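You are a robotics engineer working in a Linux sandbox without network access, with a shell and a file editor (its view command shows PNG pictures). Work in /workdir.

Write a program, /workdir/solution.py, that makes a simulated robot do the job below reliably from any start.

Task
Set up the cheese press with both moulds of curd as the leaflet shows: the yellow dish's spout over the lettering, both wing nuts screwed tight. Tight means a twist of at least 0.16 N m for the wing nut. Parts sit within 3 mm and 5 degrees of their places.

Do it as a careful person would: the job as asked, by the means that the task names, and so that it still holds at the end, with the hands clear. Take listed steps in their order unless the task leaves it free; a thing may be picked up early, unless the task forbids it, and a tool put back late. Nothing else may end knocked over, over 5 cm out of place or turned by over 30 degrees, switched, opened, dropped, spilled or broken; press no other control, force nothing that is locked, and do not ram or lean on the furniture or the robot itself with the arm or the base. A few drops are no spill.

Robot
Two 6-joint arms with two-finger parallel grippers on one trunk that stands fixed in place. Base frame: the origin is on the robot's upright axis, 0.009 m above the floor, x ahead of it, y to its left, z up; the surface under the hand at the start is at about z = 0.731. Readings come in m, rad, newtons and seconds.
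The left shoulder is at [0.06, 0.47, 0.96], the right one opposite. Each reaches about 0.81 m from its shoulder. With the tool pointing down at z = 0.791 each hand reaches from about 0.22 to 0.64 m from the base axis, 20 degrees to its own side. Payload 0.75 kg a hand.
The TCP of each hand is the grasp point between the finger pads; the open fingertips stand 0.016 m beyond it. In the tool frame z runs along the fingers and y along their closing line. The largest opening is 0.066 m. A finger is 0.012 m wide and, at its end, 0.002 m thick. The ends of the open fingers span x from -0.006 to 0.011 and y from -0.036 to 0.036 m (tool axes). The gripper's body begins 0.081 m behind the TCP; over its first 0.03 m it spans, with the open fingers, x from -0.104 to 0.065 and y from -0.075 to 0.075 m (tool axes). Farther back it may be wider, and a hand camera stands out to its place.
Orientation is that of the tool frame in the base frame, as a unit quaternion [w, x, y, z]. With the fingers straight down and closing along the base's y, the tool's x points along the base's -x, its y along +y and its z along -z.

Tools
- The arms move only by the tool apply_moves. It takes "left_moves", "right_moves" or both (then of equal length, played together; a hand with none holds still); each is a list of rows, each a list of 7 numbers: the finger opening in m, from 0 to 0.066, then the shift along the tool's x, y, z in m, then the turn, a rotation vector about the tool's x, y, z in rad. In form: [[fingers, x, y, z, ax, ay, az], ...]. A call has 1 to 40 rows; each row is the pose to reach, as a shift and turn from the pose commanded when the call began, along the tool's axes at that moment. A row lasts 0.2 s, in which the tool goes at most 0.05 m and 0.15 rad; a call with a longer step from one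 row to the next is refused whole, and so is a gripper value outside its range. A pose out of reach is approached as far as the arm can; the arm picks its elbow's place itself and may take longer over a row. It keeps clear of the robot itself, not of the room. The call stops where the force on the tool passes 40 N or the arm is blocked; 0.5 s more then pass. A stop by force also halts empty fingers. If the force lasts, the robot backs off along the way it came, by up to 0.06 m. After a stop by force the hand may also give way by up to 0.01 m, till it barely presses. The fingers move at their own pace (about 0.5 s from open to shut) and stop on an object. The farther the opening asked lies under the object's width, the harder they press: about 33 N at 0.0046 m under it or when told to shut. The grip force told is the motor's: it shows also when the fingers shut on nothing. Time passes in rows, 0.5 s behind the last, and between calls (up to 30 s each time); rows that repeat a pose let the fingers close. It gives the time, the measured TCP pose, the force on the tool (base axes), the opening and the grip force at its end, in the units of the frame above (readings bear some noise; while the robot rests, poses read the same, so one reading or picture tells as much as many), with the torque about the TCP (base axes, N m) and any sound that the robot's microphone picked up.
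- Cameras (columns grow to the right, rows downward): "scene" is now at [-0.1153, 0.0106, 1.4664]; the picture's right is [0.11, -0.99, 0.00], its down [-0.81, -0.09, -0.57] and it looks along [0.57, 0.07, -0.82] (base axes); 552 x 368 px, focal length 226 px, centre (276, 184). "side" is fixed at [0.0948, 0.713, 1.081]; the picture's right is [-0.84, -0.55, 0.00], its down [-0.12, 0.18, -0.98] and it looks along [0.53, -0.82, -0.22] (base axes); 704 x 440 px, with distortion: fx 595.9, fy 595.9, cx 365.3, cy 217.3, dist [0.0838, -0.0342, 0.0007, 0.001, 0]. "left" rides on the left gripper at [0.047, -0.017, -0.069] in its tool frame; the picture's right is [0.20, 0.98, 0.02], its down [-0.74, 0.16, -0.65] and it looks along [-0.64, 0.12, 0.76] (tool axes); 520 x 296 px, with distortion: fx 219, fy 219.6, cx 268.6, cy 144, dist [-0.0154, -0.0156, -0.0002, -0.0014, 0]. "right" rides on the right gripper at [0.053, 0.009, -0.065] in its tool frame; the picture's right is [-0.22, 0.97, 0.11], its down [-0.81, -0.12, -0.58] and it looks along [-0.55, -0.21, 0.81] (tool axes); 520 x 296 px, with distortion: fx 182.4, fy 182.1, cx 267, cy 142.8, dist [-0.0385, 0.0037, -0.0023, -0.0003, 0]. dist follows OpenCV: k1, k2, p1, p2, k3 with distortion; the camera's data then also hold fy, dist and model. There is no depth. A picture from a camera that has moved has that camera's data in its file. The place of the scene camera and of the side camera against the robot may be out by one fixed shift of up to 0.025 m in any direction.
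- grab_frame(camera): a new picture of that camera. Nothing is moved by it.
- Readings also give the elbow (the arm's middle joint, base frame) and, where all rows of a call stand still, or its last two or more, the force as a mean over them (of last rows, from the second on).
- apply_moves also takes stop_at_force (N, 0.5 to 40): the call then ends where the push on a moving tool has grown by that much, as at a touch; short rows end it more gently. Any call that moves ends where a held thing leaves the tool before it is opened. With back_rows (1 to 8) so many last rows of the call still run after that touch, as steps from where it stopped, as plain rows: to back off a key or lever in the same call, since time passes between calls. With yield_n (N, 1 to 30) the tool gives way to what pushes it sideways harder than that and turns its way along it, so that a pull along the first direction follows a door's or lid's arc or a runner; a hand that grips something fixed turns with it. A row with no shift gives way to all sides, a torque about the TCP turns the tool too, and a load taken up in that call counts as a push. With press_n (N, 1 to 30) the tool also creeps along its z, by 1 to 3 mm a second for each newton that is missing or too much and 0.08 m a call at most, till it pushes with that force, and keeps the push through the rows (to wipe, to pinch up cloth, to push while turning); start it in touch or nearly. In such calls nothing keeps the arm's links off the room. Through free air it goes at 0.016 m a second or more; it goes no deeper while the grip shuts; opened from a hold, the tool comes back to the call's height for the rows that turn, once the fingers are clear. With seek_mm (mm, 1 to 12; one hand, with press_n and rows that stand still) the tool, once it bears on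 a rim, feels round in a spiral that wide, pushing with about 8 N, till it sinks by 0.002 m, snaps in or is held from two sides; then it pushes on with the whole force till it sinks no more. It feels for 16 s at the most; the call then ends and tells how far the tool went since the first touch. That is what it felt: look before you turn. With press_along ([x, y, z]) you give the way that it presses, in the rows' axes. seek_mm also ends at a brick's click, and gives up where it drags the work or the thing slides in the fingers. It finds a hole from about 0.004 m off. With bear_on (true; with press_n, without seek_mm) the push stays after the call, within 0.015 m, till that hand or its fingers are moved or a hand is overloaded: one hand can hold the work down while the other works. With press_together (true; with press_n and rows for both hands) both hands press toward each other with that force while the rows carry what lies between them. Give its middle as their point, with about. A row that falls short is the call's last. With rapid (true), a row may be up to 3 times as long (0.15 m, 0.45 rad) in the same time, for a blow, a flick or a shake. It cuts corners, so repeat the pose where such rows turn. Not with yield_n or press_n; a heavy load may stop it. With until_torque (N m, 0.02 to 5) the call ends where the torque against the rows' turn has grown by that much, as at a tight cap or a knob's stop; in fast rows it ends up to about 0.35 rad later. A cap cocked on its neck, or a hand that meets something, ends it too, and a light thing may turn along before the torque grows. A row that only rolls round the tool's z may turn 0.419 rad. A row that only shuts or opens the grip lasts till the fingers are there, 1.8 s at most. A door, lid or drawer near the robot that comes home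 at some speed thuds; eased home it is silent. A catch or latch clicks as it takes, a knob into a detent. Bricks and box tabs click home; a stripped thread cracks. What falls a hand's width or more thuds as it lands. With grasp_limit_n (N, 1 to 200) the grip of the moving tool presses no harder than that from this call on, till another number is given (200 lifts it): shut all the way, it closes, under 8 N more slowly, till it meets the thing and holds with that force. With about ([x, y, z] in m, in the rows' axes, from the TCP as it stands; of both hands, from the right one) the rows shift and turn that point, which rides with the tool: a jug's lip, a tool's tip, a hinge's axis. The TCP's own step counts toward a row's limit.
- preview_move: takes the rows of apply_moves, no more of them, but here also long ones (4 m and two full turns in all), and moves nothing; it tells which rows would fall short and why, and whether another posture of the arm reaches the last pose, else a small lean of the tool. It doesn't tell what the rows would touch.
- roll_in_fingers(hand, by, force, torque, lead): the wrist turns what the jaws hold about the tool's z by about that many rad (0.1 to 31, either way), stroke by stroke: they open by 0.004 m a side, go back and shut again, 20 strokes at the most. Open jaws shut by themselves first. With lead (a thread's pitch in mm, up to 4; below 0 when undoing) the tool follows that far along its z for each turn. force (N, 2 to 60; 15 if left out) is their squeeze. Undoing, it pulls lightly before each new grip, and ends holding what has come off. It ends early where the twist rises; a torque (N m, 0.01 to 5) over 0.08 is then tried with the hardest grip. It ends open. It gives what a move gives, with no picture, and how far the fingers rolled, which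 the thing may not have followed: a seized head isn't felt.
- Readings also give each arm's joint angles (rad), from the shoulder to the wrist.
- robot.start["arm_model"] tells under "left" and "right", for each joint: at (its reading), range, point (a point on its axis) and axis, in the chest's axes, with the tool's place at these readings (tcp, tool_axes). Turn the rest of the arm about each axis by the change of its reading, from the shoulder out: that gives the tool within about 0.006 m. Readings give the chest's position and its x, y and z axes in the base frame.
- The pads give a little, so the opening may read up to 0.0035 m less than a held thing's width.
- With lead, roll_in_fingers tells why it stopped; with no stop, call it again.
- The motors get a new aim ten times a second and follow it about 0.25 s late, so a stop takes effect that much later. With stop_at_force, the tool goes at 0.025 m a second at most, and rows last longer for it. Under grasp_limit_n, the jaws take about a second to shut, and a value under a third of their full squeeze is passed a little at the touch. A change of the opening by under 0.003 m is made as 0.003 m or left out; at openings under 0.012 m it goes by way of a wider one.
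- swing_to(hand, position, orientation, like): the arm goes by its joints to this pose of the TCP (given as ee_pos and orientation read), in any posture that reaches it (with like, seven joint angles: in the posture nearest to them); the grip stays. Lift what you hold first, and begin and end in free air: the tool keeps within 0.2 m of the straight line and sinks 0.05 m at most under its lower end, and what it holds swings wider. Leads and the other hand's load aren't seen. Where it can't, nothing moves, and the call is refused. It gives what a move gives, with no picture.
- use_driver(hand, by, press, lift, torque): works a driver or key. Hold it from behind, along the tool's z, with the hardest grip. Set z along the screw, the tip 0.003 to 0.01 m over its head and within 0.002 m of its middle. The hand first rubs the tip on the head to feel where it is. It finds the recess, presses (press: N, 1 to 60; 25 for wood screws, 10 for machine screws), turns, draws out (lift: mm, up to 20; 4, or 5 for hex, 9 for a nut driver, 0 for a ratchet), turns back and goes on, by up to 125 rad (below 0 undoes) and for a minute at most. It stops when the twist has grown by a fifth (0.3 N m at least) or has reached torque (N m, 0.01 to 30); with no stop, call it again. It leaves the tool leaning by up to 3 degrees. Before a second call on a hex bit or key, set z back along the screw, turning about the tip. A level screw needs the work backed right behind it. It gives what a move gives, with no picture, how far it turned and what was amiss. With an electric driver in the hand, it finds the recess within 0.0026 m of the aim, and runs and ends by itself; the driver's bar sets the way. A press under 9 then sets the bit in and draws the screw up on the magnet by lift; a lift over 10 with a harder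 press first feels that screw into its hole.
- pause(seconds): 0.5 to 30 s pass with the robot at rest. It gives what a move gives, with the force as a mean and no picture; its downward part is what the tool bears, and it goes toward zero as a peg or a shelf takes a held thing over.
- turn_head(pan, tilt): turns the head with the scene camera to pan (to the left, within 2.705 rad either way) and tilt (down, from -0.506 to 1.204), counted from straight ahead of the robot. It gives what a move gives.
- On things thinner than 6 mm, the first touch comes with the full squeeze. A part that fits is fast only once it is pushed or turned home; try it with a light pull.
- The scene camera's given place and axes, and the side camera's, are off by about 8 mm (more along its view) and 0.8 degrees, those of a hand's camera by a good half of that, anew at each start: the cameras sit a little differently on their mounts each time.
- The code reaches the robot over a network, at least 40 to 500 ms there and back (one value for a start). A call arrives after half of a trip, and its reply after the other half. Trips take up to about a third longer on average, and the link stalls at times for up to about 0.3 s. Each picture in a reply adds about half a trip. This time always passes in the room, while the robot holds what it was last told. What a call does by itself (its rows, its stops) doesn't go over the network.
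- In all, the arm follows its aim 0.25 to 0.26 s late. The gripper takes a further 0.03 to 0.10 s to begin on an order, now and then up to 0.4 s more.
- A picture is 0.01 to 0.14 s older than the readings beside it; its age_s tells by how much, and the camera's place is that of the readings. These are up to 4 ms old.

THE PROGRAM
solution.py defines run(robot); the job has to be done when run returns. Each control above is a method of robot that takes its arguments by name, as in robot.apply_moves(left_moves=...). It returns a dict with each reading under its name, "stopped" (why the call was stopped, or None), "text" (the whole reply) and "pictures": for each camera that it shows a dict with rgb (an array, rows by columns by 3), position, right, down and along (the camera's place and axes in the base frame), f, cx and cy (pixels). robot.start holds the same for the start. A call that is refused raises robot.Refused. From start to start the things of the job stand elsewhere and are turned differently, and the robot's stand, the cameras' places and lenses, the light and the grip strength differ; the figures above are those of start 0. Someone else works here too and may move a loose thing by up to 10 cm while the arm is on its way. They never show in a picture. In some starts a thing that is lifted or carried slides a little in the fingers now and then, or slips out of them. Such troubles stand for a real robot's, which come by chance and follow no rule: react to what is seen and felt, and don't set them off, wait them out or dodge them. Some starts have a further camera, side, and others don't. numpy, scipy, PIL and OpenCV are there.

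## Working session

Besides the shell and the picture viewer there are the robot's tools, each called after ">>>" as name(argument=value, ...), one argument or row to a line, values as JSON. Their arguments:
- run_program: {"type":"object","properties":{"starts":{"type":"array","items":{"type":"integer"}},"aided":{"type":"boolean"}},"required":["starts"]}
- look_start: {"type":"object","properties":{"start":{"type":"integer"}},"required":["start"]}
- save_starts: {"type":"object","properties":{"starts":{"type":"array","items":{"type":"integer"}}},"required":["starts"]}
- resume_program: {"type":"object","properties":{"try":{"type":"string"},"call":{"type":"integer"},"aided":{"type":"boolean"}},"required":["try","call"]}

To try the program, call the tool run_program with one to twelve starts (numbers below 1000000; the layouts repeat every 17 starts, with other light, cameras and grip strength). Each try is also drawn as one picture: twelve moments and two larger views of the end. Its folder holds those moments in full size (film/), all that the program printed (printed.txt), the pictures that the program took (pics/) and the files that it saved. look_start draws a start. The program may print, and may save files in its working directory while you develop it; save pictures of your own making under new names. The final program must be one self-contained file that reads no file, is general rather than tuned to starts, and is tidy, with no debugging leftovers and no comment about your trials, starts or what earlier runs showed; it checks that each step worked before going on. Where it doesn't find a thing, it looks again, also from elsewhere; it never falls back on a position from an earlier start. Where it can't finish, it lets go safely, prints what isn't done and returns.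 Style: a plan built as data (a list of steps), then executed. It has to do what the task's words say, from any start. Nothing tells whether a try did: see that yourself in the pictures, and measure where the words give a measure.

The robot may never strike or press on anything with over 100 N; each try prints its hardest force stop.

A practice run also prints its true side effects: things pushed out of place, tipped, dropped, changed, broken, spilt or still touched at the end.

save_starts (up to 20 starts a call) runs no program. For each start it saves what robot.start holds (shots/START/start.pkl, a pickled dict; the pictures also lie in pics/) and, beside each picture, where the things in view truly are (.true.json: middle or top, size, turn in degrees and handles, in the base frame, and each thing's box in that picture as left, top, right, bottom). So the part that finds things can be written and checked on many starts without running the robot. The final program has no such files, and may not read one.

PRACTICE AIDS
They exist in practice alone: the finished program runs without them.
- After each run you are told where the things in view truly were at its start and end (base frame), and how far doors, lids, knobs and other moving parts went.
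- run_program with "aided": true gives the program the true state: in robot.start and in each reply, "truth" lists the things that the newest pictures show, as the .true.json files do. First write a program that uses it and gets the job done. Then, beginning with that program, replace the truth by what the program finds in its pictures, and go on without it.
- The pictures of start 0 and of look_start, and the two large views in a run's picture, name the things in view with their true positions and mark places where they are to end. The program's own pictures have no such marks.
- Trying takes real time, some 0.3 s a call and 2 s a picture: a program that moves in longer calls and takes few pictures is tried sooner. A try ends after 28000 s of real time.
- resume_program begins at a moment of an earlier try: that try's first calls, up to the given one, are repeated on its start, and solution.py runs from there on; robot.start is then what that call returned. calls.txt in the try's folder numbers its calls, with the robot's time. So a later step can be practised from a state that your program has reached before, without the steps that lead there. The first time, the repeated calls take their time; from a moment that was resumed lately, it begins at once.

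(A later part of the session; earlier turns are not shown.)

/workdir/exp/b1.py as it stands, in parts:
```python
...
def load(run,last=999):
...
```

```bash
cd /workdir && cat src/10_shapes.py src/20_vision.py
```

```text
# -------------------------------------------------------------------- shapes

class Shape:
    """A part at full size: solids that hide and collide, and edges that show in pictures.

    The builder methods take millimetres.
    """

    def __init__(self, spacing):
        self.spacing = spacing
        self.points, self.tangents = np.zeros((0, 3)), np.zeros((0, 3))
        self.flanks = np.zeros((0, 6))
        self.solids = []

    def add_edge(self, points, tangents):
        self.points = np.vstack([self.points, points * MM])
        self.tangents = np.vstack([self.tangents, tangents * MM])

    def steps(self, length, least=1):
        count = max(least, round(length / self.spacing))
        return (np.arange(count) + 0.5) / count

    def lines(self, *corners):
        corners = np.array(corners, float)
        for start, end in zip(corners, corners[1:]):
            t = self.steps(norm(end - start))[:, None]
            self.add_edge(start + t * (end - start), np.ones_like(t) * (end - start) / len(t))
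        return self

    def frame(self, x, y, z):
        return self.lines((-x, -y, z), (x, -y, z), (x, y, z), (-x, y, z), (-x, -y, z))

    def circle(self, x, z, radius):
        a = 2 * np.pi * self.steps(2 * np.pi * radius, 12)
        self.add_edge(np.c_[x + radius * np.cos(a), radius * np.sin(a), z + 0 * a],
                      np.c_[-np.sin(a), np.cos(a), 0 * a] * 2 * np.pi * radius / len(a))
        return self

    def flank(self, x, low, high, radius, top_radius=None):
        """The two outlines of an upright cylinder, which depend on where it is seen from."""
        t = self.steps(high - low, 3)
        radii = radius + t * ((top_radius or radius) - radius)
        rows = np.c_[x + 0 * t, 0 * t, low + t * (high - low), radii, (high - low) / len(t) + 0 * t]
        for side in (-1, 1):
            self.flanks = np.vstack([self.flanks, np.c_[rows * MM, side + 0 * t]])
        return self

    def block(self, low, high, hollow=False, round_=False):
        low, high = np.array(low) * MM, np.array(high) * MM
        self.solids.append(((low + high) / 2, (high - low) / 2, hollow, round_))
        return self

    def rod(self, x, low, high, radius, hollow=False):
        return self.block((x - radius, -radius, low), (x + radius, radius, high), hollow, True)

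    def brick(self, x, y, z):
        for corner in ((-x, -y), (x, -y), (x, y), (-x, y)):
            self.lines((*corner, 0), (*corner, z))
        return self.block((-x, -y, 0), (x, y, z)).frame(x, y, 0).frame(x, y, z)

    def edges(self, eye):
        centre, radius, step, side = self.flanks[:, :3], *self.flanks[:, 3:].T
        toward = eye[:2] - centre[:, :2]
        outside = norm(toward) > radius
        a = (np.arctan2(toward[:, 1], toward[:, 0])
             + side * np.arccos(radius / np.maximum(norm(toward), radius)))
        points = centre + radius[:, None] * np.c_[np.cos(a), np.sin(a), 0 * a]
        return (np.vstack([self.points, points]),
                np.vstack([self.tangents, np.outer(step * outside, UP)]))

    def thickness(self, eye, points):
        """Length of solid on each line of sight."""
        rays = points - eye + 1e-12
        flat = (rays[:, :2] ** 2).sum(1)
        total = np.zeros(len(points))
        for centre, half, hollow, round_ in self.solids:
            origin = eye - centre
            ends = (-half - origin) / rays, (half - origin) / rays
            enter, leave = np.minimum(*ends).max(1), np.maximum(*ends).min(1)
            if round_:
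                middle = -rays[:, :2] @ origin[:2] / flat
                chord = middle ** 2 - (origin[:2] @ origin[:2] - half[0] ** 2) / flat
                chord = np.sqrt(np.maximum(chord, 0))
                enter, leave = np.maximum(enter, middle - chord), np.minimum(leave, middle + chord)
            inside = np.maximum(np.minimum(leave, 1) - np.maximum(enter, 0), 0)
            total += -inside if hollow else inside
        return total * norm(rays)

    def distance(self, points):
        """Signed distance of points from the solid."""
        total = np.full(len(points), np.inf)
        for centre, half, hollow, round_ in self.solids:
            gaps = np.abs(points - centre) - half
            if round_:
                gaps = np.c_[norm(points[:, :2] - centre[:2]) - half[0], gaps[:, 2]]
            if hollow:
                gaps[:, -1] = centre[2] - half[2] - points[:, 2]
            distance = norm(np.maximum(gaps, 0)) + np.minimum(gaps.max(1), 0)
            total = np.maximum(total, -distance) if hollow else np.minimum(total, distance)
        return total


BOARD = (450, 149.6, 12)
DECK, STUD_X, STUD_TOP = 32, 108, 173
DISH_FLOOR, RING_X = 3, 42.6
CURD_TOP, MOULD_TOP, FOLLOWER_TOP, BEAM_TOP, HUB_TOP = 48, 69.6, 49.4, 19.6, 10.6


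def base_shape():
    shape = Shape(6).brick(129.5, 64.6, DECK).frame(88.3, 46.1, DECK + 1)
    for x in (-STUD_X, STUD_X):
        shape.rod(x, DECK, STUD_TOP, 3.8).flank(x, DECK + 8, STUD_TOP, 3.8).circle(x, STUD_TOP, 3.8)
    return shape


def dish_shape():
    shape = Shape(5).brick(85, 42.5, 23).block((-82, -39.5, DISH_FLOOR), (82, 39.5, 23), True)
    shape.frame(82, 39.5, 23).block((-11, -72, 4), (11, -42.5, 16))
    for side in (-1, 1):
        shape.circle(side * RING_X, DISH_FLOOR + 1, 32.2)
        shape.lines((side * 11, -72, 16), (side * 11, -42.5, 16))
    return shape.lines((-11, -72, 6), (11, -72, 6))


def mould_shape():
    shape = Shape(5).rod(0, 0, MOULD_TOP, 29).rod(0, CURD_TOP, MOULD_TOP, 27, True)
    shape.circle(0, 0, 29).flank(0, 0, MOULD_TOP - 3, 29).circle(0, CURD_TOP, 26.8)
    return shape.circle(0, MOULD_TOP - 0.6, 29.7).circle(0, MOULD_TOP, 27.2)


def follower_shape():
    shape = Shape(4).rod(0, 0, 11.7, 25.8).rod(0, 11.7, FOLLOWER_TOP, 12.5)
    shape.circle(0, 0, 25.8).circle(0, 11.7, 25.8).flank(0, 0, 11.7, 25.8).circle(0, 11.7, 12.5)
    return shape.circle(0, FOLLOWER_TOP, 12.5).flank(0, 11.7, FOLLOWER_TOP, 12.5)


def beam_shape():
    shape = Shape(4).brick(128, 15.9, BEAM_TOP)
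    for x in (-STUD_X, STUD_X):
        shape.rod(x, 0, BEAM_TOP, 4.8, True).circle(x, BEAM_TOP, 4.8)
    return shape


def nut_shape():
    shape = Shape(2.5).rod(0, 0, 4, 9.8).rod(0, 4, HUB_TOP, 8.8).rod(0, 0, HUB_TOP, 4.1, True)
    shape.circle(0, 0, 10.4).circle(0, HUB_TOP, 8.8).circle(0, HUB_TOP, 4.1)
    wing = ((10.5, 1), (25, 11), (26, 18), (23.5, 23.5), (17.5, 23.5), (8, 11))
    for side in (-1, 1):
        for x, z in ((12, 9), (16.5, 13), (21, 18)):
            shape.block((side * x - 4, -1.8, z - 5), (side * x + 4, 1.8, z + 5))
        for y in (-1.8, 1.8):
            shape.lines(*[(side * x, y, z) for x, z in wing])
    return shape.flank(0, 0, HUB_TOP, 10.4, 8.8)


SHAPES = {
    "board": Shape(10).block(-np.array(BOARD), (*BOARD[:2], 0)).frame(*BOARD[:2], 0),
    "base": base_shape(), "dish": dish_shape(), "mould": mould_shape(),
    "follower": follower_shape(), "beam": beam_shape(), "nut": nut_shape(),
    "finger": Shape(3).lines((8.2, 2.4, 16), (15.5, 18, -20))
                      .lines((8.2, 0, 16), (-1.4, 0, 16), (-21.4, 5.4, -40)),
}

# Cross-sections of one finger in tool axes: z, least x, greatest x, inner y, outer y.
FINGER = MM * np.array([
    (16, -1.5, 8.2, 0, 2.4), (-20, -14.3, 16, 3.5, 18), (-30, -18, 18.5, 4.5, 22.5),
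    (-42, -22, 25, 5.6, 27), (-50, -25, 28, 6.4, 28), (-58, -26, 27, 7, 28),
    (-66, -20, 19, 8, 30), (-82, -20, 19, 8, 36)])


class Gauge:
    """The size of this press against the shapes, common to all of its parts."""

    size = 1

    def __init__(self, scale):
        self.scale = scale

    def nudge(self, change):
        self.scale += change[0]


class Body:
    """Something whose pose is estimated."""

    size = 6

    def __init__(self, T):
        self.T = T

    @property
    def at(self):
        return self.T[:3, 3]

    def nudge(self, change):
        self.T = twisted(self.T, change)


class Part(Body):
    def __init__(self, kind, T, gauge):
        super().__init__(T)
        self.kind, self.shape, self.gauge = kind, SHAPES[kind], gauge

    def local(self, points):
        return apply(inv(self.T), points) / self.gauge.scale

    def world(self, points):
        return apply(self.T, np.asarray(points) * self.gauge.scale)

    def spot(self, x, y, z):
        """The point at these millimetres of the shape."""
        return self.world(np.array([x, y, z]) * MM)


# -------------------------------------------------------------------- vision

SHADE = 0.88    # share of a pure change of brightness that is put down to shadow
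COARSE = (10, 7, 5, 3.5, 2.5, 1.5, 1)
MEDIUM = (4, 2.8, 2, 1.4, 1, 0.7)
FINE = (2, 1.4, 1, 0.7, 0.6)


def camera_pose(picture):
    axes = np.array([picture["right"], picture["down"], picture["along"]]).T
    return pose(Rotation.from_matrix(axes).as_matrix(), picture["position"])


def edge_field(image):
    """Per pixel the doubled direction of the colour edge; its length nears 1 on a clear edge."""
    image = cv2.GaussianBlur(image, (0, 0), 0.7)
    mean = cv2.blur(image, (5, 5)) + 6
    level = norm(mean)
    dx, dy = (cv2.Scharr(image, -1, *order) / 32 for order in ((1, 0), (0, 1)))
    lx, ly = (dx * mean).sum(2) / level, (dy * mean).sum(2) / level
    xx, yy = (dx * dx).sum(2) - SHADE * lx * lx, (dy * dy).sum(2) - SHADE * ly * ly
    xy = (dx * dy).sum(2) - SHADE * lx * ly
    return np.dstack([xx - yy, 2 * xy]) / (xx + yy + (1.0 + 0.007 * level) ** 2)[..., None]


def doubled(tangents):
    """What edge_field gives for edges with these unit tangents."""
    x, y = tangents[..., 0], tangents[..., 1]
    return np.stack([y * y - x * x, -2 * x * y], -1)


class View(Body):
    """An undistorted picture with its camera's pose."""

    def __init__(self, picture):
        super().__init__(camera_pose(picture))
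        self.f = picture["f"]
        self.centre = np.array([picture["cx"], picture["cy"]]) - 0.5
        self.image = np.asarray(picture["rgb"], np.float32)
        self.clear = np.zeros(self.image.shape[:2], np.uint8)
        self.clear[2:-2, 2:-2] = 1
        if picture.get("dist") is not None:
            ideal = np.array([[self.f, 0, self.centre[0]], [0, self.f, self.centre[1]], [0, 0, 1]])
            real = ideal.copy()
            real[1, 1] = picture.get("fy", self.f)
            maps = cv2.initUndistortRectifyMap(real, np.array(picture["dist"], float), None, ideal,
                                               self.clear.shape[::-1], cv2.CV_32FC1)
            self.image = cv2.remap(self.image, *maps, cv2.INTER_CUBIC,
                                   borderMode=cv2.BORDER_REPLICATE).clip(0, 255)
            self.clear &= cv2.remap(self.clear, *maps, cv2.INTER_NEAREST)
            self.clear[np.gradient(maps[0], axis=1) < 0.45] = 0

    @cached_property
    def field(self):
        return edge_field(self.image)

    def project(self, points):
        local = apply(inv(self.T), points)
        return self.centre + self.f * local[..., :2] / np.maximum(local[..., 2:], 1e-4), local

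    def sees(self, pixels):
        limit = np.array(self.clear.shape[::-1]) - 1
        index = np.clip(pixels + 0.5, 0, limit).astype(int)
        return self.clear[index[..., 1], index[..., 0]] > 0

    def sample(self, pixels, layer=None):
        return cv2.remap(self.image if layer is None else layer,
                         pixels.clip(-1e4, 1e4).astype(np.float32), None, cv2.INTER_LINEAR,
                         borderMode=cv2.BORDER_REPLICATE)

    def hide_hull(self, points):
        pixels, local = self.project(points)
        if local[:, 2].min() > 0.003:
            hull = cv2.convexHull(pixels.round().astype(np.int32))
            cv2.fillConvexPoly(self.clear, hull, 0)
            cv2.polylines(self.clear, [hull], True, 0, 5)

    def hide_balls(self, balls):
        for pixel, local, radius in zip(*self.project(balls[:, :3]), balls[:, 3]):
            if local[2] > 0.05 and np.abs(pixel).max() < 900:
                size = self.f * radius / local[2] + 2
                cv2.circle(self.clear, tuple(pixel.round().astype(int).tolist()), int(size), 0, -1)

    def outline(self, part, blockers=()):
        """The part's edge samples in sight: shape points, pixels, tangents and weights."""
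        points, tangents = part.shape.edges(part.local(self.at))
        world = part.world(points)
        pixels, local = self.project(world)
        seen = np.flatnonzero(self.sees(pixels) & (local[:, 2] > 0.02))
        for other in dict.fromkeys([part, *blockers]):
            if len(seen) and other.kind != "board":
                solid = other.shape.thickness(other.local(self.at), other.local(world[seen]))
                seen = seen[solid < 0.8 * MM]
        ahead = self.project(part.world(points[seen] + 0.01 * tangents[seen]))[0] - pixels[seen]
        length = norm(ahead) + 1e-12
        return points[seen], pixels[seen], ahead / length[:, None], np.minimum(25 * length, 1.5)

    def edges_near(self, pixels, tangents, reach):
        """Normals, and offsets and strengths of the clearest edges along each of them."""
        normals = tangents[:, ::-1] * [-1, 1]
        steps = np.arange(-reach - 2.0, reach + 2.5)
        across = pixels[:, None] + steps[:, None] * normals[:, None]
        profile = sum(self.sample(across + k * tangents[:, None]) for k in (-1.3, 0, 1.3)) / 3
        slope = (profile[:, 2:] - profile[:, :-2]) / 2
        mean = uniform_filter1d(profile, 5, axis=1)[:, 1:-1] + 6
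        level = norm(mean)
        change = (slope ** 2).sum(2) - SHADE * ((slope * mean).sum(2) / level) ** 2
        change = np.sqrt(np.maximum(change, 0))
        before, here, after = change[:, :-2], change[:, 1:-1], change[:, 2:]
        peak = (here >= before) & (here > after)
        bow = np.minimum(before - 2 * here + after, -1e-6)
        offsets = steps[2:-2] + np.where(peak, 0.5 * (before - after) / bow, 0)
        strength = peak * here / (1.2 + 0.008 * level[:, 1:-1])
        strength = np.minimum(strength ** 3 / (1 + strength ** 2), 6)
        best = np.argsort(-strength, axis=1)[:, :4]
        return normals, np.take_along_axis(offsets, best, 1), np.take_along_axis(strength, best, 1)


def likeness(views, part, blockers=()):
    """How well the pictures show the part at its pose: about 0 if absent, over 0.4 if there."""
    total = weight = 0.0
    for view in views:
        _, pixels, tangents, weights = view.outline(part, blockers)
        if len(pixels):
            found = view.sample(pixels[None], view.field)[0]
            total += weights @ (found * doubled(tangents)).sum(1)
            weight += weights.sum()
    return total / (weight + 2)


def spread(shift, turn):
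    return np.r_[np.ones(3) * shift, np.ones(3) * turn]


def anchor(body, slack, T=None, axes=None):
    """A tie that keeps a body near a pose, its present one unless given."""
    T = body.T if T is None else T
    scale = np.kron(np.eye(2), np.eye(3) if axes is None else axes.T) / slack[:, None]
    return lambda: (scale @ twist(body.T, T), {body: scale})


def edge_tie(view, part, blockers, blur):
    """A tie that draws the part's outline to the edges found near it in the picture."""
    points, pixels, tangents, weights = view.outline(part, blockers)
    if len(points) < 3:
        return None
    normals, offsets, strengths = view.edges_near(pixels, tangents, np.ceil(2.5 * blur))

    def tie():
        world = part.world(points)
        now, local = view.project(world)
        misses = offsets - ((now - pixels) * normals).sum(1)[:, None]
        pulls = strengths * np.exp(-0.5 * (misses / blur) ** 2)
        pull = pulls.sum(1) + 1e-9
        trust = np.sqrt(weights * pull / (pull + 0.5)) / (1.5 * blur)
        slope = np.c_[normals, -(normals * local[:, :2]).sum(1) / local[:, 2]]
        slope = slope * (trust * view.f / local[:, 2])[:, None] @ view.T[:3, :3].T
        return trust * (pulls * misses).sum(1) / pull, {
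            part: np.c_[slope, np.cross(world - part.at, slope)],
            view: -np.c_[slope, np.cross(world - view.at, slope)],
            part.gauge: (slope * (world - part.at)).sum(1)[:, None] / part.gauge.scale}

    return tie


def adjust(views, parts, ties, blurs, blockers=()):
    """Fit the parts to the pictures, moving only what the ties name.

    A tie gives a weighted miss and its slopes by each unknown. Returns the
    covariance of each unknown.
    """
    spans, size = {}, 0
    for unknown in dict.fromkeys(unknown for tie in ties for unknown in tie()[1]):
        spans[unknown] = np.arange(size, size + unknown.size)
        size += unknown.size
    for blur in blurs:
        seen = [edge_tie(view, part, blockers, blur) for view in views for part in parts]
        for _ in range(3):
            normal, pull = np.zeros((size, size)), np.zeros(size)
            for tie in filter(None, [*ties, *seen]):
                miss, slopes = tie()
                free = [unknown for unknown in slopes if unknown in spans]
                if free:
                    index = np.concatenate([spans[unknown] for unknown in free])
                    slope = np.hstack([slopes[unknown] for unknown in free])
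                    normal[np.ix_(index, index)] += slope.T @ slope
                    pull[index] += slope.T @ miss
            change = np.linalg.solve(normal, pull)
            for unknown, index in spans.items():
                unknown.nudge(change[index])
    covariance = np.linalg.inv(normal)
    return {unknown: covariance[np.ix_(index, index)] for unknown, index in spans.items()}


def sweep(views, shape, scale, floor, levels, area, headings, cell, count):
    """The likeliest upright poses of a shape in an area, as (score, pose), best first.

    The pictures are laid flat on planes at the given levels of the shape, and the
    shape's edges near each level are matched against the edges found there.
    """
    border = int(np.ceil(norm(shape.points[:, :2]).max() * scale / cell)) + 2
    xs, ys = (np.arange(low - border * cell, high + border * cell, cell) for low, high in area)
    grid = np.dstack(np.meshgrid(xs, ys))
    scores = 0
    for level in levels:
        plane = np.dstack([grid, np.full(grid.shape[:2], floor + level * MM * scale)])
        field, cover = 0, 0.3
        for view in views:
            pixels, local = view.project(plane)
            sharpness = view.f * cell * (view.at[2] - plane[..., 2]) / (local ** 2).sum(2)
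            weight = (view.sees(pixels) * (local[..., 2] > 0.02) * sharpness.clip(0, 1))[..., None]
            if weight.any():
                field, cover = field + weight * edge_field(view.sample(pixels)), cover + weight
        field = np.broadcast_to(field / cover, grid.shape).astype(np.float32)
        field = cv2.GaussianBlur(field, (0, 0), 1.0)
        near = np.abs(shape.points[:, 2] - level * MM) < 6 * MM
        near &= norm(shape.tangents[:, :2]) > 0
        points, tangents = shape.points[near] * scale, shape.tangents[near]
        lengths = norm(tangents[:, :2])[:, None]
        layers = []
        for angle in headings:
            template = np.zeros((2 * border + 1, 2 * border + 1, 2), np.float32)
            index = (points @ rz(angle).T / cell + border).round().astype(int)
            np.add.at(template, (index[:, 1], index[:, 0]),
                      doubled(tangents @ rz(angle).T / lengths) * lengths / lengths.sum())
            layers.append(cv2.matchTemplate(field, template, cv2.TM_CCORR))
        scores = scores + np.array(layers) / len(levels)
    best, which = scores.max(0), scores.argmax(0)
    found = []
    for _ in range(count):
        row, column = np.unravel_index(best.argmax(), best.shape)
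        at = (xs[column + border], ys[row + border], floor)
        found.append((best[row, column], pose(rz(headings[which[row, column]]), at)))
        cv2.circle(best, (int(column), int(row)), round(0.016 / cell), -1.0, -1)
    return found
```

```bash
cd /workdir && cat exp/lib0.py exp/e3.py exp/dev.py exp/d1.py exp/mont.py
```

```text
import pickle, time
import numpy as np, cv2
from scipy.spatial.transform import Rotation as Rot
SIDE = {"left": 1.0, "right": -1.0}
UPPER, FORE, HAND = np.hypot(0.06, 0.3), 0.3, 0.1998
BEND = np.arctan2(0.06, 0.3)
Q_LO = np.array([-3.054, -1.815, 0.035, -3.054, -1.832, -3.054])
Q_HI = np.array([3.054, 1.221, 3.106, 3.054, 2.199, 3.054])
def rot(v): return cv2.Rodrigues(np.asarray(v, float))[0]
def rotvec(R): return Rot.from_matrix(R).as_rotvec()
def rz(a): return rot([0,0,a])
def ry(a): return rot([0,a,0])
def rx(a): return rot([a,0,0])
def pose(R=np.eye(3), p=(0,0,0)):
    T=np.eye(4); T[:3,:3]=R; T[:3,3]=p; return T
def inv(T): return pose(T[:3,:3].T, -T[:3,:3].T@T[:3,3])
def unit(v): return np.asarray(v,float)/np.linalg.norm(v)
def shoulder(h): return np.array([0.06,0.47*SIDE[h],0.96])
def fk(h,q):
    R=rz(q[0])@ry(q[1]); p=shoulder(h)+R@[0.06,0,0.3]
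    R=R@ry(q[2]); p=p+R[:,2]*FORE
    R=R@rz(q[3])@ry(q[4])@rz(q[5])
    return pose(R,p+R[:,2]*HAND)
def ik(h,T):
    w=T[:3,3]-HAND*T[:3,2]-shoulder(h); d=np.linalg.norm(w)
    if d>UPPER+FORE-0.004: return None
    q0=np.arctan2(w[1],w[0]); e=np.arccos((d*d-UPPER**2-FORE**2)/(2*UPPER*FORE))
    a=np.arctan2(np.hypot(w[0],w[1]),w[2])-np.arctan2(FORE*np.sin(e),UPPER+FORE*np.cos(e))
    q1,q2=a-BEND,e+BEND
    M=(rz(q0)@ry(q1+q2)).T@T[:3,:3]
    q=np.array([q0,q1,q2,np.arctan2(M[1,2],M[0,2]),np.arccos(M[2,2]),np.arctan2(M[2,1],-M[2,0])])
    return q if np.all(q>Q_LO) and np.all(q<Q_HI) else None
def signs(h): return np.array([-SIDE[h],1,1,-SIDE[h],1,-SIDE[h]])
def tool(h,p,yaw=0.,lean=0.,az=None):
    """yaw from the radial direction; lean outward."""
    r=np.asarray(p)-shoulder(h); a=np.arctan2(r[1],r[0])
    if az is None: az=a
    return pose(rz(az)@ry(-lean)@rz(a-az+yaw)@ry(np.pi),p)
class Bot:
    def __init__(s,robot):
        s.robot=robot; s.r=robot.start; s.log=[]; s.shots=[]; s.n=0
        s.cmd={h:s.read(h) for h in SIDE}; s.grip={h:0.066 for h in SIDE}
        s.truth=robot.start.get('truth')
    def read(s,h):
        w,x,y,z=s.r[h+'_orientation']; return pose(Rot.from_quat([x,y,z,w]).as_matrix(),s.r[h+'_ee_pos'])
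    def q(s,h): return np.delete(s.r[h+'_joint angles'],2)*signs(h)
    def take(s,r,what):
        s.n+=1; s.r=r; s.truth=r.get('truth',s.truth)
        s.log.append(dict(n=s.n,what=what,cmd={h:s.cmd[h].copy() for h in SIDE},r={k:v for k,v in r.items() if k not in('pictures','text')})); return r
    def call(s,name,**k): return s.take(getattr(s.robot,name)(**k),name)
    def swing(s,h,T):
        q=ik(h,T)
        if q is None: print('no ik'); return None
        x,y,z,w=Rot.from_matrix(T[:3,:3]).as_quat()
        try: r=s.robot.swing_to(hand=h,position=T[:3,3].tolist(),orientation=[w,x,y,z],like=np.insert(q*signs(h),2,0).tolist())
        except s.robot.Refused as e: s.n+=1; print('refused',e); return None
        s.cmd[h]=T.copy(); return s.take(r,'swing')
    def path(s,h,Ts,grip=None,**k):
        if grip is not None: s.grip[h]=grip
        for i in range(0,len(Ts),40):
            rows=[]
            for T in Ts[i:i+40]:
                D=inv(s.cmd[h])@T; rows.append([s.grip[h],*map(float,D[:3,3]),*map(float,rotvec(D[:3,:3]))])
            r=s.robot.apply_moves(**{h+'_moves':rows},**k); s.cmd[h]=T.copy(); s.take(r,'move')
            if r['stopped']: print('stopped',r['stopped']); s.cmd[h]=s.read(h); break
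        return r
    def line(s,h,T,grip=None,step=0.03,turn=0.12,hold=0,**k):
        A=s.cmd[h]; v=rotvec(A[:3,:3].T@T[:3,:3]); d=T[:3,3]-A[:3,3]
        n=int(max(1,np.ceil(np.linalg.norm(d)/step),np.ceil(np.linalg.norm(v)/turn)))
        return s.path(h,[pose(A[:3,:3]@rot(v*t),A[:3,3]+d*t) for t in np.arange(1,n+1)/n]+[T]*hold,grip,**k)
    def shot(s,cam,tag=''):
        r=s.robot.grab_frame(camera=cam); s.n+=1; s.truth=r.get('truth',s.truth)
        p=dict(r['pictures'][cam],cam=cam,tag=tag,n=s.n,truth=r.get('truth'),r={k:v for k,v in s.r.items() if k not in('pictures','text','truth')},cmd={h:s.cmd[h].copy() for h in SIDE})
        s.shots.append(p); return p
    def save(s): pickle.dump(dict(log=s.log,shots=s.shots),open('data.pkl','wb'))
def campose(p): return pose(np.array([p['right'],p['down'],p['along']]).T,p['position'])
def run(robot):
    b=Bot(robot)
    for h in SIDE:
        T=b.cmd[h].copy(); T[2,3]=max(T[2,3],1.04); b.line(h,T)
    def P(h,r,az,z,roll,lean,aside):
        k=-SIDE[h]; a=np.radians(az)*k; p=shoulder(h)+[r*np.cos(a),r*np.sin(a),z-.96]
        return pose(rz(a)@ry(-np.radians(lean))@rx(k*np.radians(aside))@rz(k*np.radians(roll))@ry(np.pi),p)
    park=(0.32,-25,1.03,0,0,0)
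    for h in SIDE: b.swing(h,P(h,*park))
    b.call('turn_head',pan=-0.1,tilt=0.82)
    b.shot('scene','scene')
    for h in SIDE:
        for v in [(.42,-5,.99,5,0,0),(.55,3,.98,70,10,0),(.60,24,1.0,145,25,0),(.50,42,1.0,60,10,-20),(.34,25,.99,-25,15,0),(.53,45,1.0,-45,0,0),(.62,43,1.0,-135,30,0),(.48,15,.99,-80,0,20)]:
            if b.swing(h,P(h,*v)) is not None:
                b.call('pause',seconds=0.5); b.shot(h,'survey')
        b.swing(h,P(h,*park))
    b.save()
"""offline helpers: load src into this namespace"""
import glob,pickle,time,sys,os
sys.path.insert(0,'/workdir/exp')
from mont import montage
exec(compile(''.join(open(f).read() for f in sorted(glob.glob('/workdir/src/*.py'))),'/workdir/tmp/all.py','exec'))
open('/workdir/tmp/all.py','w').write(''.join(open(f).read() for f in sorted(glob.glob('/workdir/src/*.py'))))
np.set_printoptions(precision=2,suppress=True,linewidth=170,legacy='1.25')
NAMES={'whey dish':'dish','filled curd mould':'mould','wooden follower':'follower','press beam':'beam','wing nut':'nut','cheese press base':'base','press parts board':'board'}
MID=dict(dish=(0,-14.75,12),mould=(0,0,35),follower=(0,0,25),beam=(0,0,10),nut=(0,0,12),base=(0,0,87),board=(0,0,-2))
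def draw(view,parts,z=1,gam=0.8,mask=True):
    im=(255*(view.image/255)**gam).astype(np.uint8)
    if mask: im[view.clear==0]=im[view.clear==0]*0.7+(0,0,70)
    im=cv2.resize(im,None,fx=z,fy=z,interpolation=cv2.INTER_CUBIC)
    for p in parts:
        L,uv,t,w=view.outline(p,parts)
        for u,tt in zip(uv,t):
            a=((u+.5)*z-.5)*16; cv2.line(im,tuple((a-tt*10).astype(int).tolist()),tuple((a+tt*10).astype(int).tolist()),(0,255,255),1,cv2.LINE_AA,4)
    return im
from dev import *
for s in range(17):
    f=f'/workdir/runs/005_start{s}/data.pkl'
    if not os.path.exists(f): continue
    S=pickle.load(open(f,'rb'))['shots']; v=View(S[0]); t0=time.time()
    tr={NAMES[t['name']]:t for x in S for t in x['truth'] if t['name'] in NAMES}
    R=sweep([v],SHAPES['board'],.965,.75,[0],[(.4,.72),(-.35,.35)],np.arange(-110,-69,2)*DEG,.006,3)
    print(s,tr['board']['centre'],tr['board']['yaw'],[(round(a,2),T[:2,3],round(heading(T)/DEG)) for a,T in R],round(time.time()-t0,2))
import pickle,sys,cv2,numpy as np
def montage(ims,cols,path,labels=None):
    h=max(i.shape[0] for i in ims); w=max(i.shape[1] for i in ims)
    rows=(len(ims)+cols-1)//cols; out=np.zeros((rows*h,cols*w,3),np.uint8)
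    for k,i in enumerate(ims):
        y,x=k//cols*h,k%cols*w; out[y:y+i.shape[0],x:x+i.shape[1]]=i
        if labels: cv2.putText(out,str(labels[k]),(x+3,y+14),0,0.5,(0,255,255),1)
    cv2.imwrite(path,out[...,::-1])
if __name__=='__main__':
    d=pickle.load(open(sys.argv[1]+'/data.pkl','rb'))
    S=[(i,s) for i,s in enumerate(d['shots']) if s['tag'] in sys.argv[2].split(',') and s['cam'] in('left','right')]
    montage([s['rgb'] for i,s in S],int(sys.argv[3]) if len(sys.argv)>3 else 3,'tmp/m.png',[i for i,s in S])
```

View /workdir/start0/pics/000_scene.png

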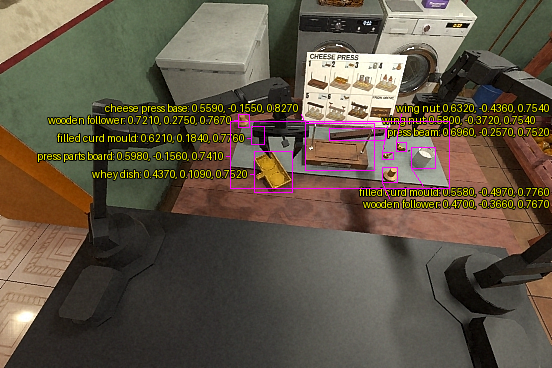

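```bash
cd /workdir && cat exp/f1.py && cat exp/b2.py && python -c "
import json
for t in json.load(open('shots/2/pics/000_scene.true.json')): print(t)
" ; ls shots/2 shots/2/pics runs
```

```text
import vis0
from vis0 import *
from mont import montage
np.set_printoptions(precision=1,suppress=True,linewidth=170)
F=dict(xh=8,xl=-3,yo=2.2,yi=0,ax=24,ay=14,bx=-24,by=1,g=66)
old=vis0.make
def make(name,d):
    if not name.startswith('fin'): return old(name,d)
    g=type('g',(),d); s=Shape(3)
    s.line((g.xh,g.yo,16),(g.ax,g.ay,-20),14); s.line((g.xl,g.yi,16),(g.bx,g.by,-40),20); s.line((g.xl,g.yi,16),(g.xh,g.yi,16),4)
    return s.done()
vis0.make=make; DIM['fin']=F; SH['fin']=make('fin',F)
def fingers(g): return [Part('fin',pose(np.diag([1,k,1]),[0,k*g/2,0]),1.) for k in(1,-1)]
class R: pass
def mk(p,r,h):
    R.start=r; v=View(p); v.T=inv(Bot(R).read(h))@v.T; v.T0=v.T.copy(); v.parts=fingers(r[h+'_grip_width']); v.g=r[h+'_grip_width']; return v
V=[]
for s in range(17):
    st=pickle.load(open(f'../shots/{s}/start.pkl','rb'))
    for h in SIDE: V.append(mk(st['pictures'][h],st,h))
for run in('003_start6','003_start13'):
    S=pickle.load(open(f'../runs/{run}/data.pkl','rb'))['shots']
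    for h in SIDE:
        W=[s for s in S if s['cam']==h and s['tag']!='fingers']; v=mk(W[0],W[0]['r'],h); v.img=np.mean([View(s).img for s in W],0); V.append(v)
    V+=[mk(s,s['r'],'right') for s in S if s['tag']=='fingers' and s['cam']=='right'][:4]
pairs=[(v,p,[]) for v in V for p in v.parts]; pri=[(v,v.T0,[.0025,.0025,.004]+[.005]*3) for v in V]
st,H=fit(pairs,pri,sigmas=(14,10,10,7,7,5,4,3,2,1.5,1,.7,.7),dims=[('fin',k) for k in F if k not in('g','yi')])
print({k:round(float(x),2) for k,x in F.items()})
E=np.array([(v.T[:3,3]-v.T0[:3,3])*1e3 for v in V]); print(E[:34].mean(0),E[:34].std(0)); print(E[34:])
print(np.round([st[id(v),id(p)][2] for v in V for p in v.parts],2).tolist())
pickle.dump([(v.T,v.f,v.c,v.img.astype(np.uint8),v.g) for v in V],open('../tmp/fing.pkl','wb'))
SEC=[(16,-3,8,2.2),(-20,-16,24,14),(-32,-21,29,19),(-44,-25,36,23),(-54,-29,37,25),(-64,-26,30,27),(-66,-22,22,36),(-82,-22,22,40)]
L=[]
for v in [V[i] for i in(0,7,34,35,39,40,41,45,22)]:
    im=(255*np.clip(v.img/180,0,1)**.6).astype(np.uint8)
    for p in v.parts:
        for a,b in zip(SEC,SEC[1:]):
            P=np.array([(x,y,z) for z,x0,x1,t in(a,b) for x in(x0,x1) for y in(0,t)])*MM
            uv=v.project(apply(p.T,P))[0]; cv2.polylines(im,[cv2.convexHull(np.clip(uv,-3000,3000).round().astype(np.int32))],True,(0,255,255),1)
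    L.append(im)
montage(L,3,'../tmp/m.png')
from b1 import *
import vis0
allV=[];allP=[]
for run,last in(('003_start6',999),('003_start13',52)):
    V,parts=load(run,last); prev={}
    for p in parts:
        if p.name=='dish' and p.t['tilt']>3:
            c=np.array(p.t['centre']); R=ry(-np.radians(p.t['tilt'])); p.T=pose(R,c-R@c)@p.T; p.T0=p.T.copy()
    for v in V:
        v.run=run
        viewfit(v,[v.T0,v.T0@prev.get(v.p['cam'],np.eye(4))]); D=inv(v.T0)@v.T
        if v.q>.7: prev[v.p['cam']]=D
    print(run,[round(v.q,2) for v in V if v.q<.72])
    allV+=[v for v in V if v.q>.72]; allP+=parts
used={id(p) for v in allV for p in v.parts}; allP=[p for p in allP if id(p) in used]
dims=[(n,k) for n in DIM for k in DIM[n] if (n,k) not in[('board','L'),('board','H')]]
pri=[(v,v.T0,[.02]*3+[.1]*3) for v in allV]+[(p,p.T0,[.0003,.0003,.0001,1e-4,1e-4,.006] if p.t['tilt']==0 else [.005]*3+[.2,.2,.05]) for p in allP]
st,H=fit([(v,p,v.parts) for v in allV for p in v.parts],pri,sigmas=(2,1.5,1.5,1,1,1,.7,.7,.6,.6),dims=dims)
for n in DIM: print(n,{k:round(float(x),1) for k,x in DIM[n].items()})
for p in allP: print(p.name,(p.T[:3,3]-p.T0[:3,3])*1e3,np.degrees(rotvec(p.T[:3,:3]@p.T0[:3,:3].T)))
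pickle.dump([dict(run=v.run,i=v.i,cam=v.p['cam'],T=v.T,T0=v.T0,r=v.p['r'],cmd=v.p['cmd'],H=H[6*k:6*k+6,6*k:6*k+6]) for k,v in enumerate(allV)],open('../tmp/poses.pkl','wb'))
pickle.dump(DIM,open('../tmp/dim.pkl','wb'))
g=lambda run,i:[v for v in allV if v.run.endswith(run) and v.i==i][0]
L=[]
for run,i,x,y in[('13',3,200,75),('13',19,235,75),('13',33,190,100),('13',50,300,75),('13',41,250,75),('13',50,420,75),('t6',63,200,90),('t6',18,260,75),('13',49,380,75)]:
    v=g(run,i); im=draw(v,v.parts,3); L.append(im[3*(y-75):3*(y+75),3*(x-90):3*(x+90)])
montage(L,3,'../tmp/m.png')
time_s
things
runs:
002_start0
003_start13
003_start6
004_start2
005_start0
005_start1
005_start10
005_start15
005_start16
005_start2
005_start4
005_start5
005_start9

shots/2:
pics
start.pkl

shots/2/pics:
000_left.json
000_left.png
000_left.true.json
000_right.json
000_right.png
000_right.true.json
000_scene.json
000_scene.png
000_scene.true.json
000_side.json
000_side.png
000_side.true.json
```

```bash
cd /workdir && python - <<'E'
import pickle,json
d=pickle.load(open('runs/005_start2/data.pkl','rb'))
s=d['shots'][3]
print({k:(v if k not in('rgb','truth','r','cmd') else '..') for k,v in s.items()})
for t in s['truth']: print(t)
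print(s['r'])
print([(l['what'],l['r']['clock']) for l in d['log']])
E
cat runs/005_start2/calls.txt | head -20; ls runs/005_start2
```

```text
{'position': array([0.6285, 0.2621, 1.0678]), 'right': array([ 0.4143, -0.8397,  0.3512]), 'down': array([-0.8925, -0.2992,  0.3375]), 'along': array([-0.1782, -0.4533, -0.8733]), 'f': 140.3, 'cx': 261.9, 'cy': 151.7, 'fy': 140.3, 'dist': array([-0.0116,  0.0004, -0.0014,  0.001 ,  0.    ]), 'model': 'radial', 'age_s': 0.021, 'rgb': '..', 'cam': 'left', 'tag': 'survey', 'n': 15, 'truth': '..', 'r': '..', 'cmd': '..'}
{'name': 'whey dish', 'centre': [0.521, 0.155, 0.758], 'size': [0.161, 0.108, 0.023], 'yaw': -55.0, 'tilt': 0, 'foot_top_z': [0.747, 0.769]}
{'name': 'filled curd mould', 'centre': [0.69, 0.063, 0.78], 'size': [0.056, 0.056, 0.066], 'yaw': 107.0, 'tilt': 0, 'foot_top_z': [0.747, 0.813]}
{'name': 'wooden follower', 'centre': [0.41, -0.018, 0.77], 'size': [0.049, 0.049, 0.047], 'yaw': -100.0, 'tilt': 0, 'foot_top_z': [0.747, 0.794]}
{'name': 'filled curd mould', 'centre': [0.333, -0.543, 0.776], 'size': [0.056, 0.056, 0.066], 'yaw': -87.0, 'tilt': 22, 'foot_top_z': [0.733, 0.819]}
{'name': 'wooden follower', 'centre': [0.399, -0.435, 0.77], 'size': [0.049, 0.049, 0.047], 'yaw': -21.0, 'tilt': 0, 'foot_top_z': [0.747, 0.794]}
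{'name': 'press beam', 'centre': [0.658, -0.172, 0.756], 'size': [0.243, 0.03, 0.019], 'yaw': -98.0, 'tilt': 0, 'foot_top_z': [0.747, 0.766]}
{'name': 'wing nut', 'centre': [0.499, -0.43, 0.758], 'size': [0.049, 0.02, 0.023], 'yaw': 151.0, 'tilt': 0, 'foot_top_z': [0.747, 0.769]}
{'name': 'wing nut', 'centre': [0.578, -0.618, 0.758], 'size': [0.049, 0.02, 0.023], 'yaw': -38.0, 'tilt': 0, 'foot_top_z': [0.747, 0.769]}
{'stopped': None, 'clock': 19.8, 'left_ee_pos': [0.6051, 0.2264, 0.9897], 'left_orientation': [0.101, 0.975, 0.093, 0.176], 'left_force': [-5.6, 3.1, -0.6], 'left_mean force': [-6.32, 2.62, -0.64], 'left_moment': [0.15, 0.24, 0.01], 'left_grip_width': 0.066, 'left_grasp_force': 0.1, 'left_joint angles': [0.419, 0.595, 0.0, 0.983, 0.003, 1.154, -2.532], 'left_elbow': [0.259, 0.3811, 1.1751], 'right_ee_pos': [0.3492, -0.6041, 1.0283], 'right_orientation': [-0.001, 0.216, 0.976, 0.002], 'right_force': [-0.2, 0.7, 4.2], 'right_mean force': [0.81, -0.22, 3.65], 'right_moment': [0.08, 0.26, 0.05], 'right_grip_width': 0.066, 'right_grasp_force': 0.1, 'right_joint angles': [-0.436, -0.124, 0.0, 1.819, 0.003, 1.452, -0.003], 'right_elbow': [0.0802, -0.4789, 1.265], 'chest position': [-0.0001, 0.0001, 0.96], 'chest axes': [[1.0, 0.0, 0.0], [0.0, 1.0, 0.0], [0.0, 0.0, 1.0]], 'head pan, tilt': [-0.099, 0.819]}
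[('move', 1.3), ('move', 2.4), ('swing', 5.2), ('swing', 7.4), ('turn_head', 8.8), ('swing', 10.8), ('pause', 12.1), ('swing', 14.6), ('pause', 15.9), ('swing', 18.4), ('pause', 19.8), ('swing', 22.6), ('pause', 23.9), ('swing', 26.3), ('pause', 27.7), ('swing', 30.7), ('pause', 32.1), ('swing', 34.8), ('pause', 36.1), ('swing', 38.4), ('pause', 39.7), ('swing', 42.2), ('swing', 43.6), ('pause', 45.0), ('swing', 47.4), ('pause', 48.8), ('swing', 51.4), ('pause', 52.8), ('swing', 55.5), ('pause', 56.8), ('swing', 59.2), ('pause', 60.6), ('swing', 63.6), ('pause', 65.0), ('swing', 67.7), ('pause', 69.1), ('swing', 71.5), ('pause', 72.8), ('swing', 75.4)]
1 1.3 s apply_moves
2 2.4 s apply_moves
3 5.2 s swing_to
4 7.4 s swing_to
5 8.8 s turn_head
6 9.2 s grab_frame
7 10.8 s swing_to
8 12.1 s pause
9 12.5 s grab_frame
10 14.6 s swing_to
11 15.9 s pause
12 16.3 s grab_frame
13 18.4 s swing_to
14 19.8 s pause
15 20.1 s grab_frame
16 22.6 s swing_to
17 23.9 s pause
18 24.2 s grab_frame
19 26.3 s swing_to
20 27.7 s pause
calls.txt
data.pkl
film
film.png
pics
printed.txt
solution.py
```

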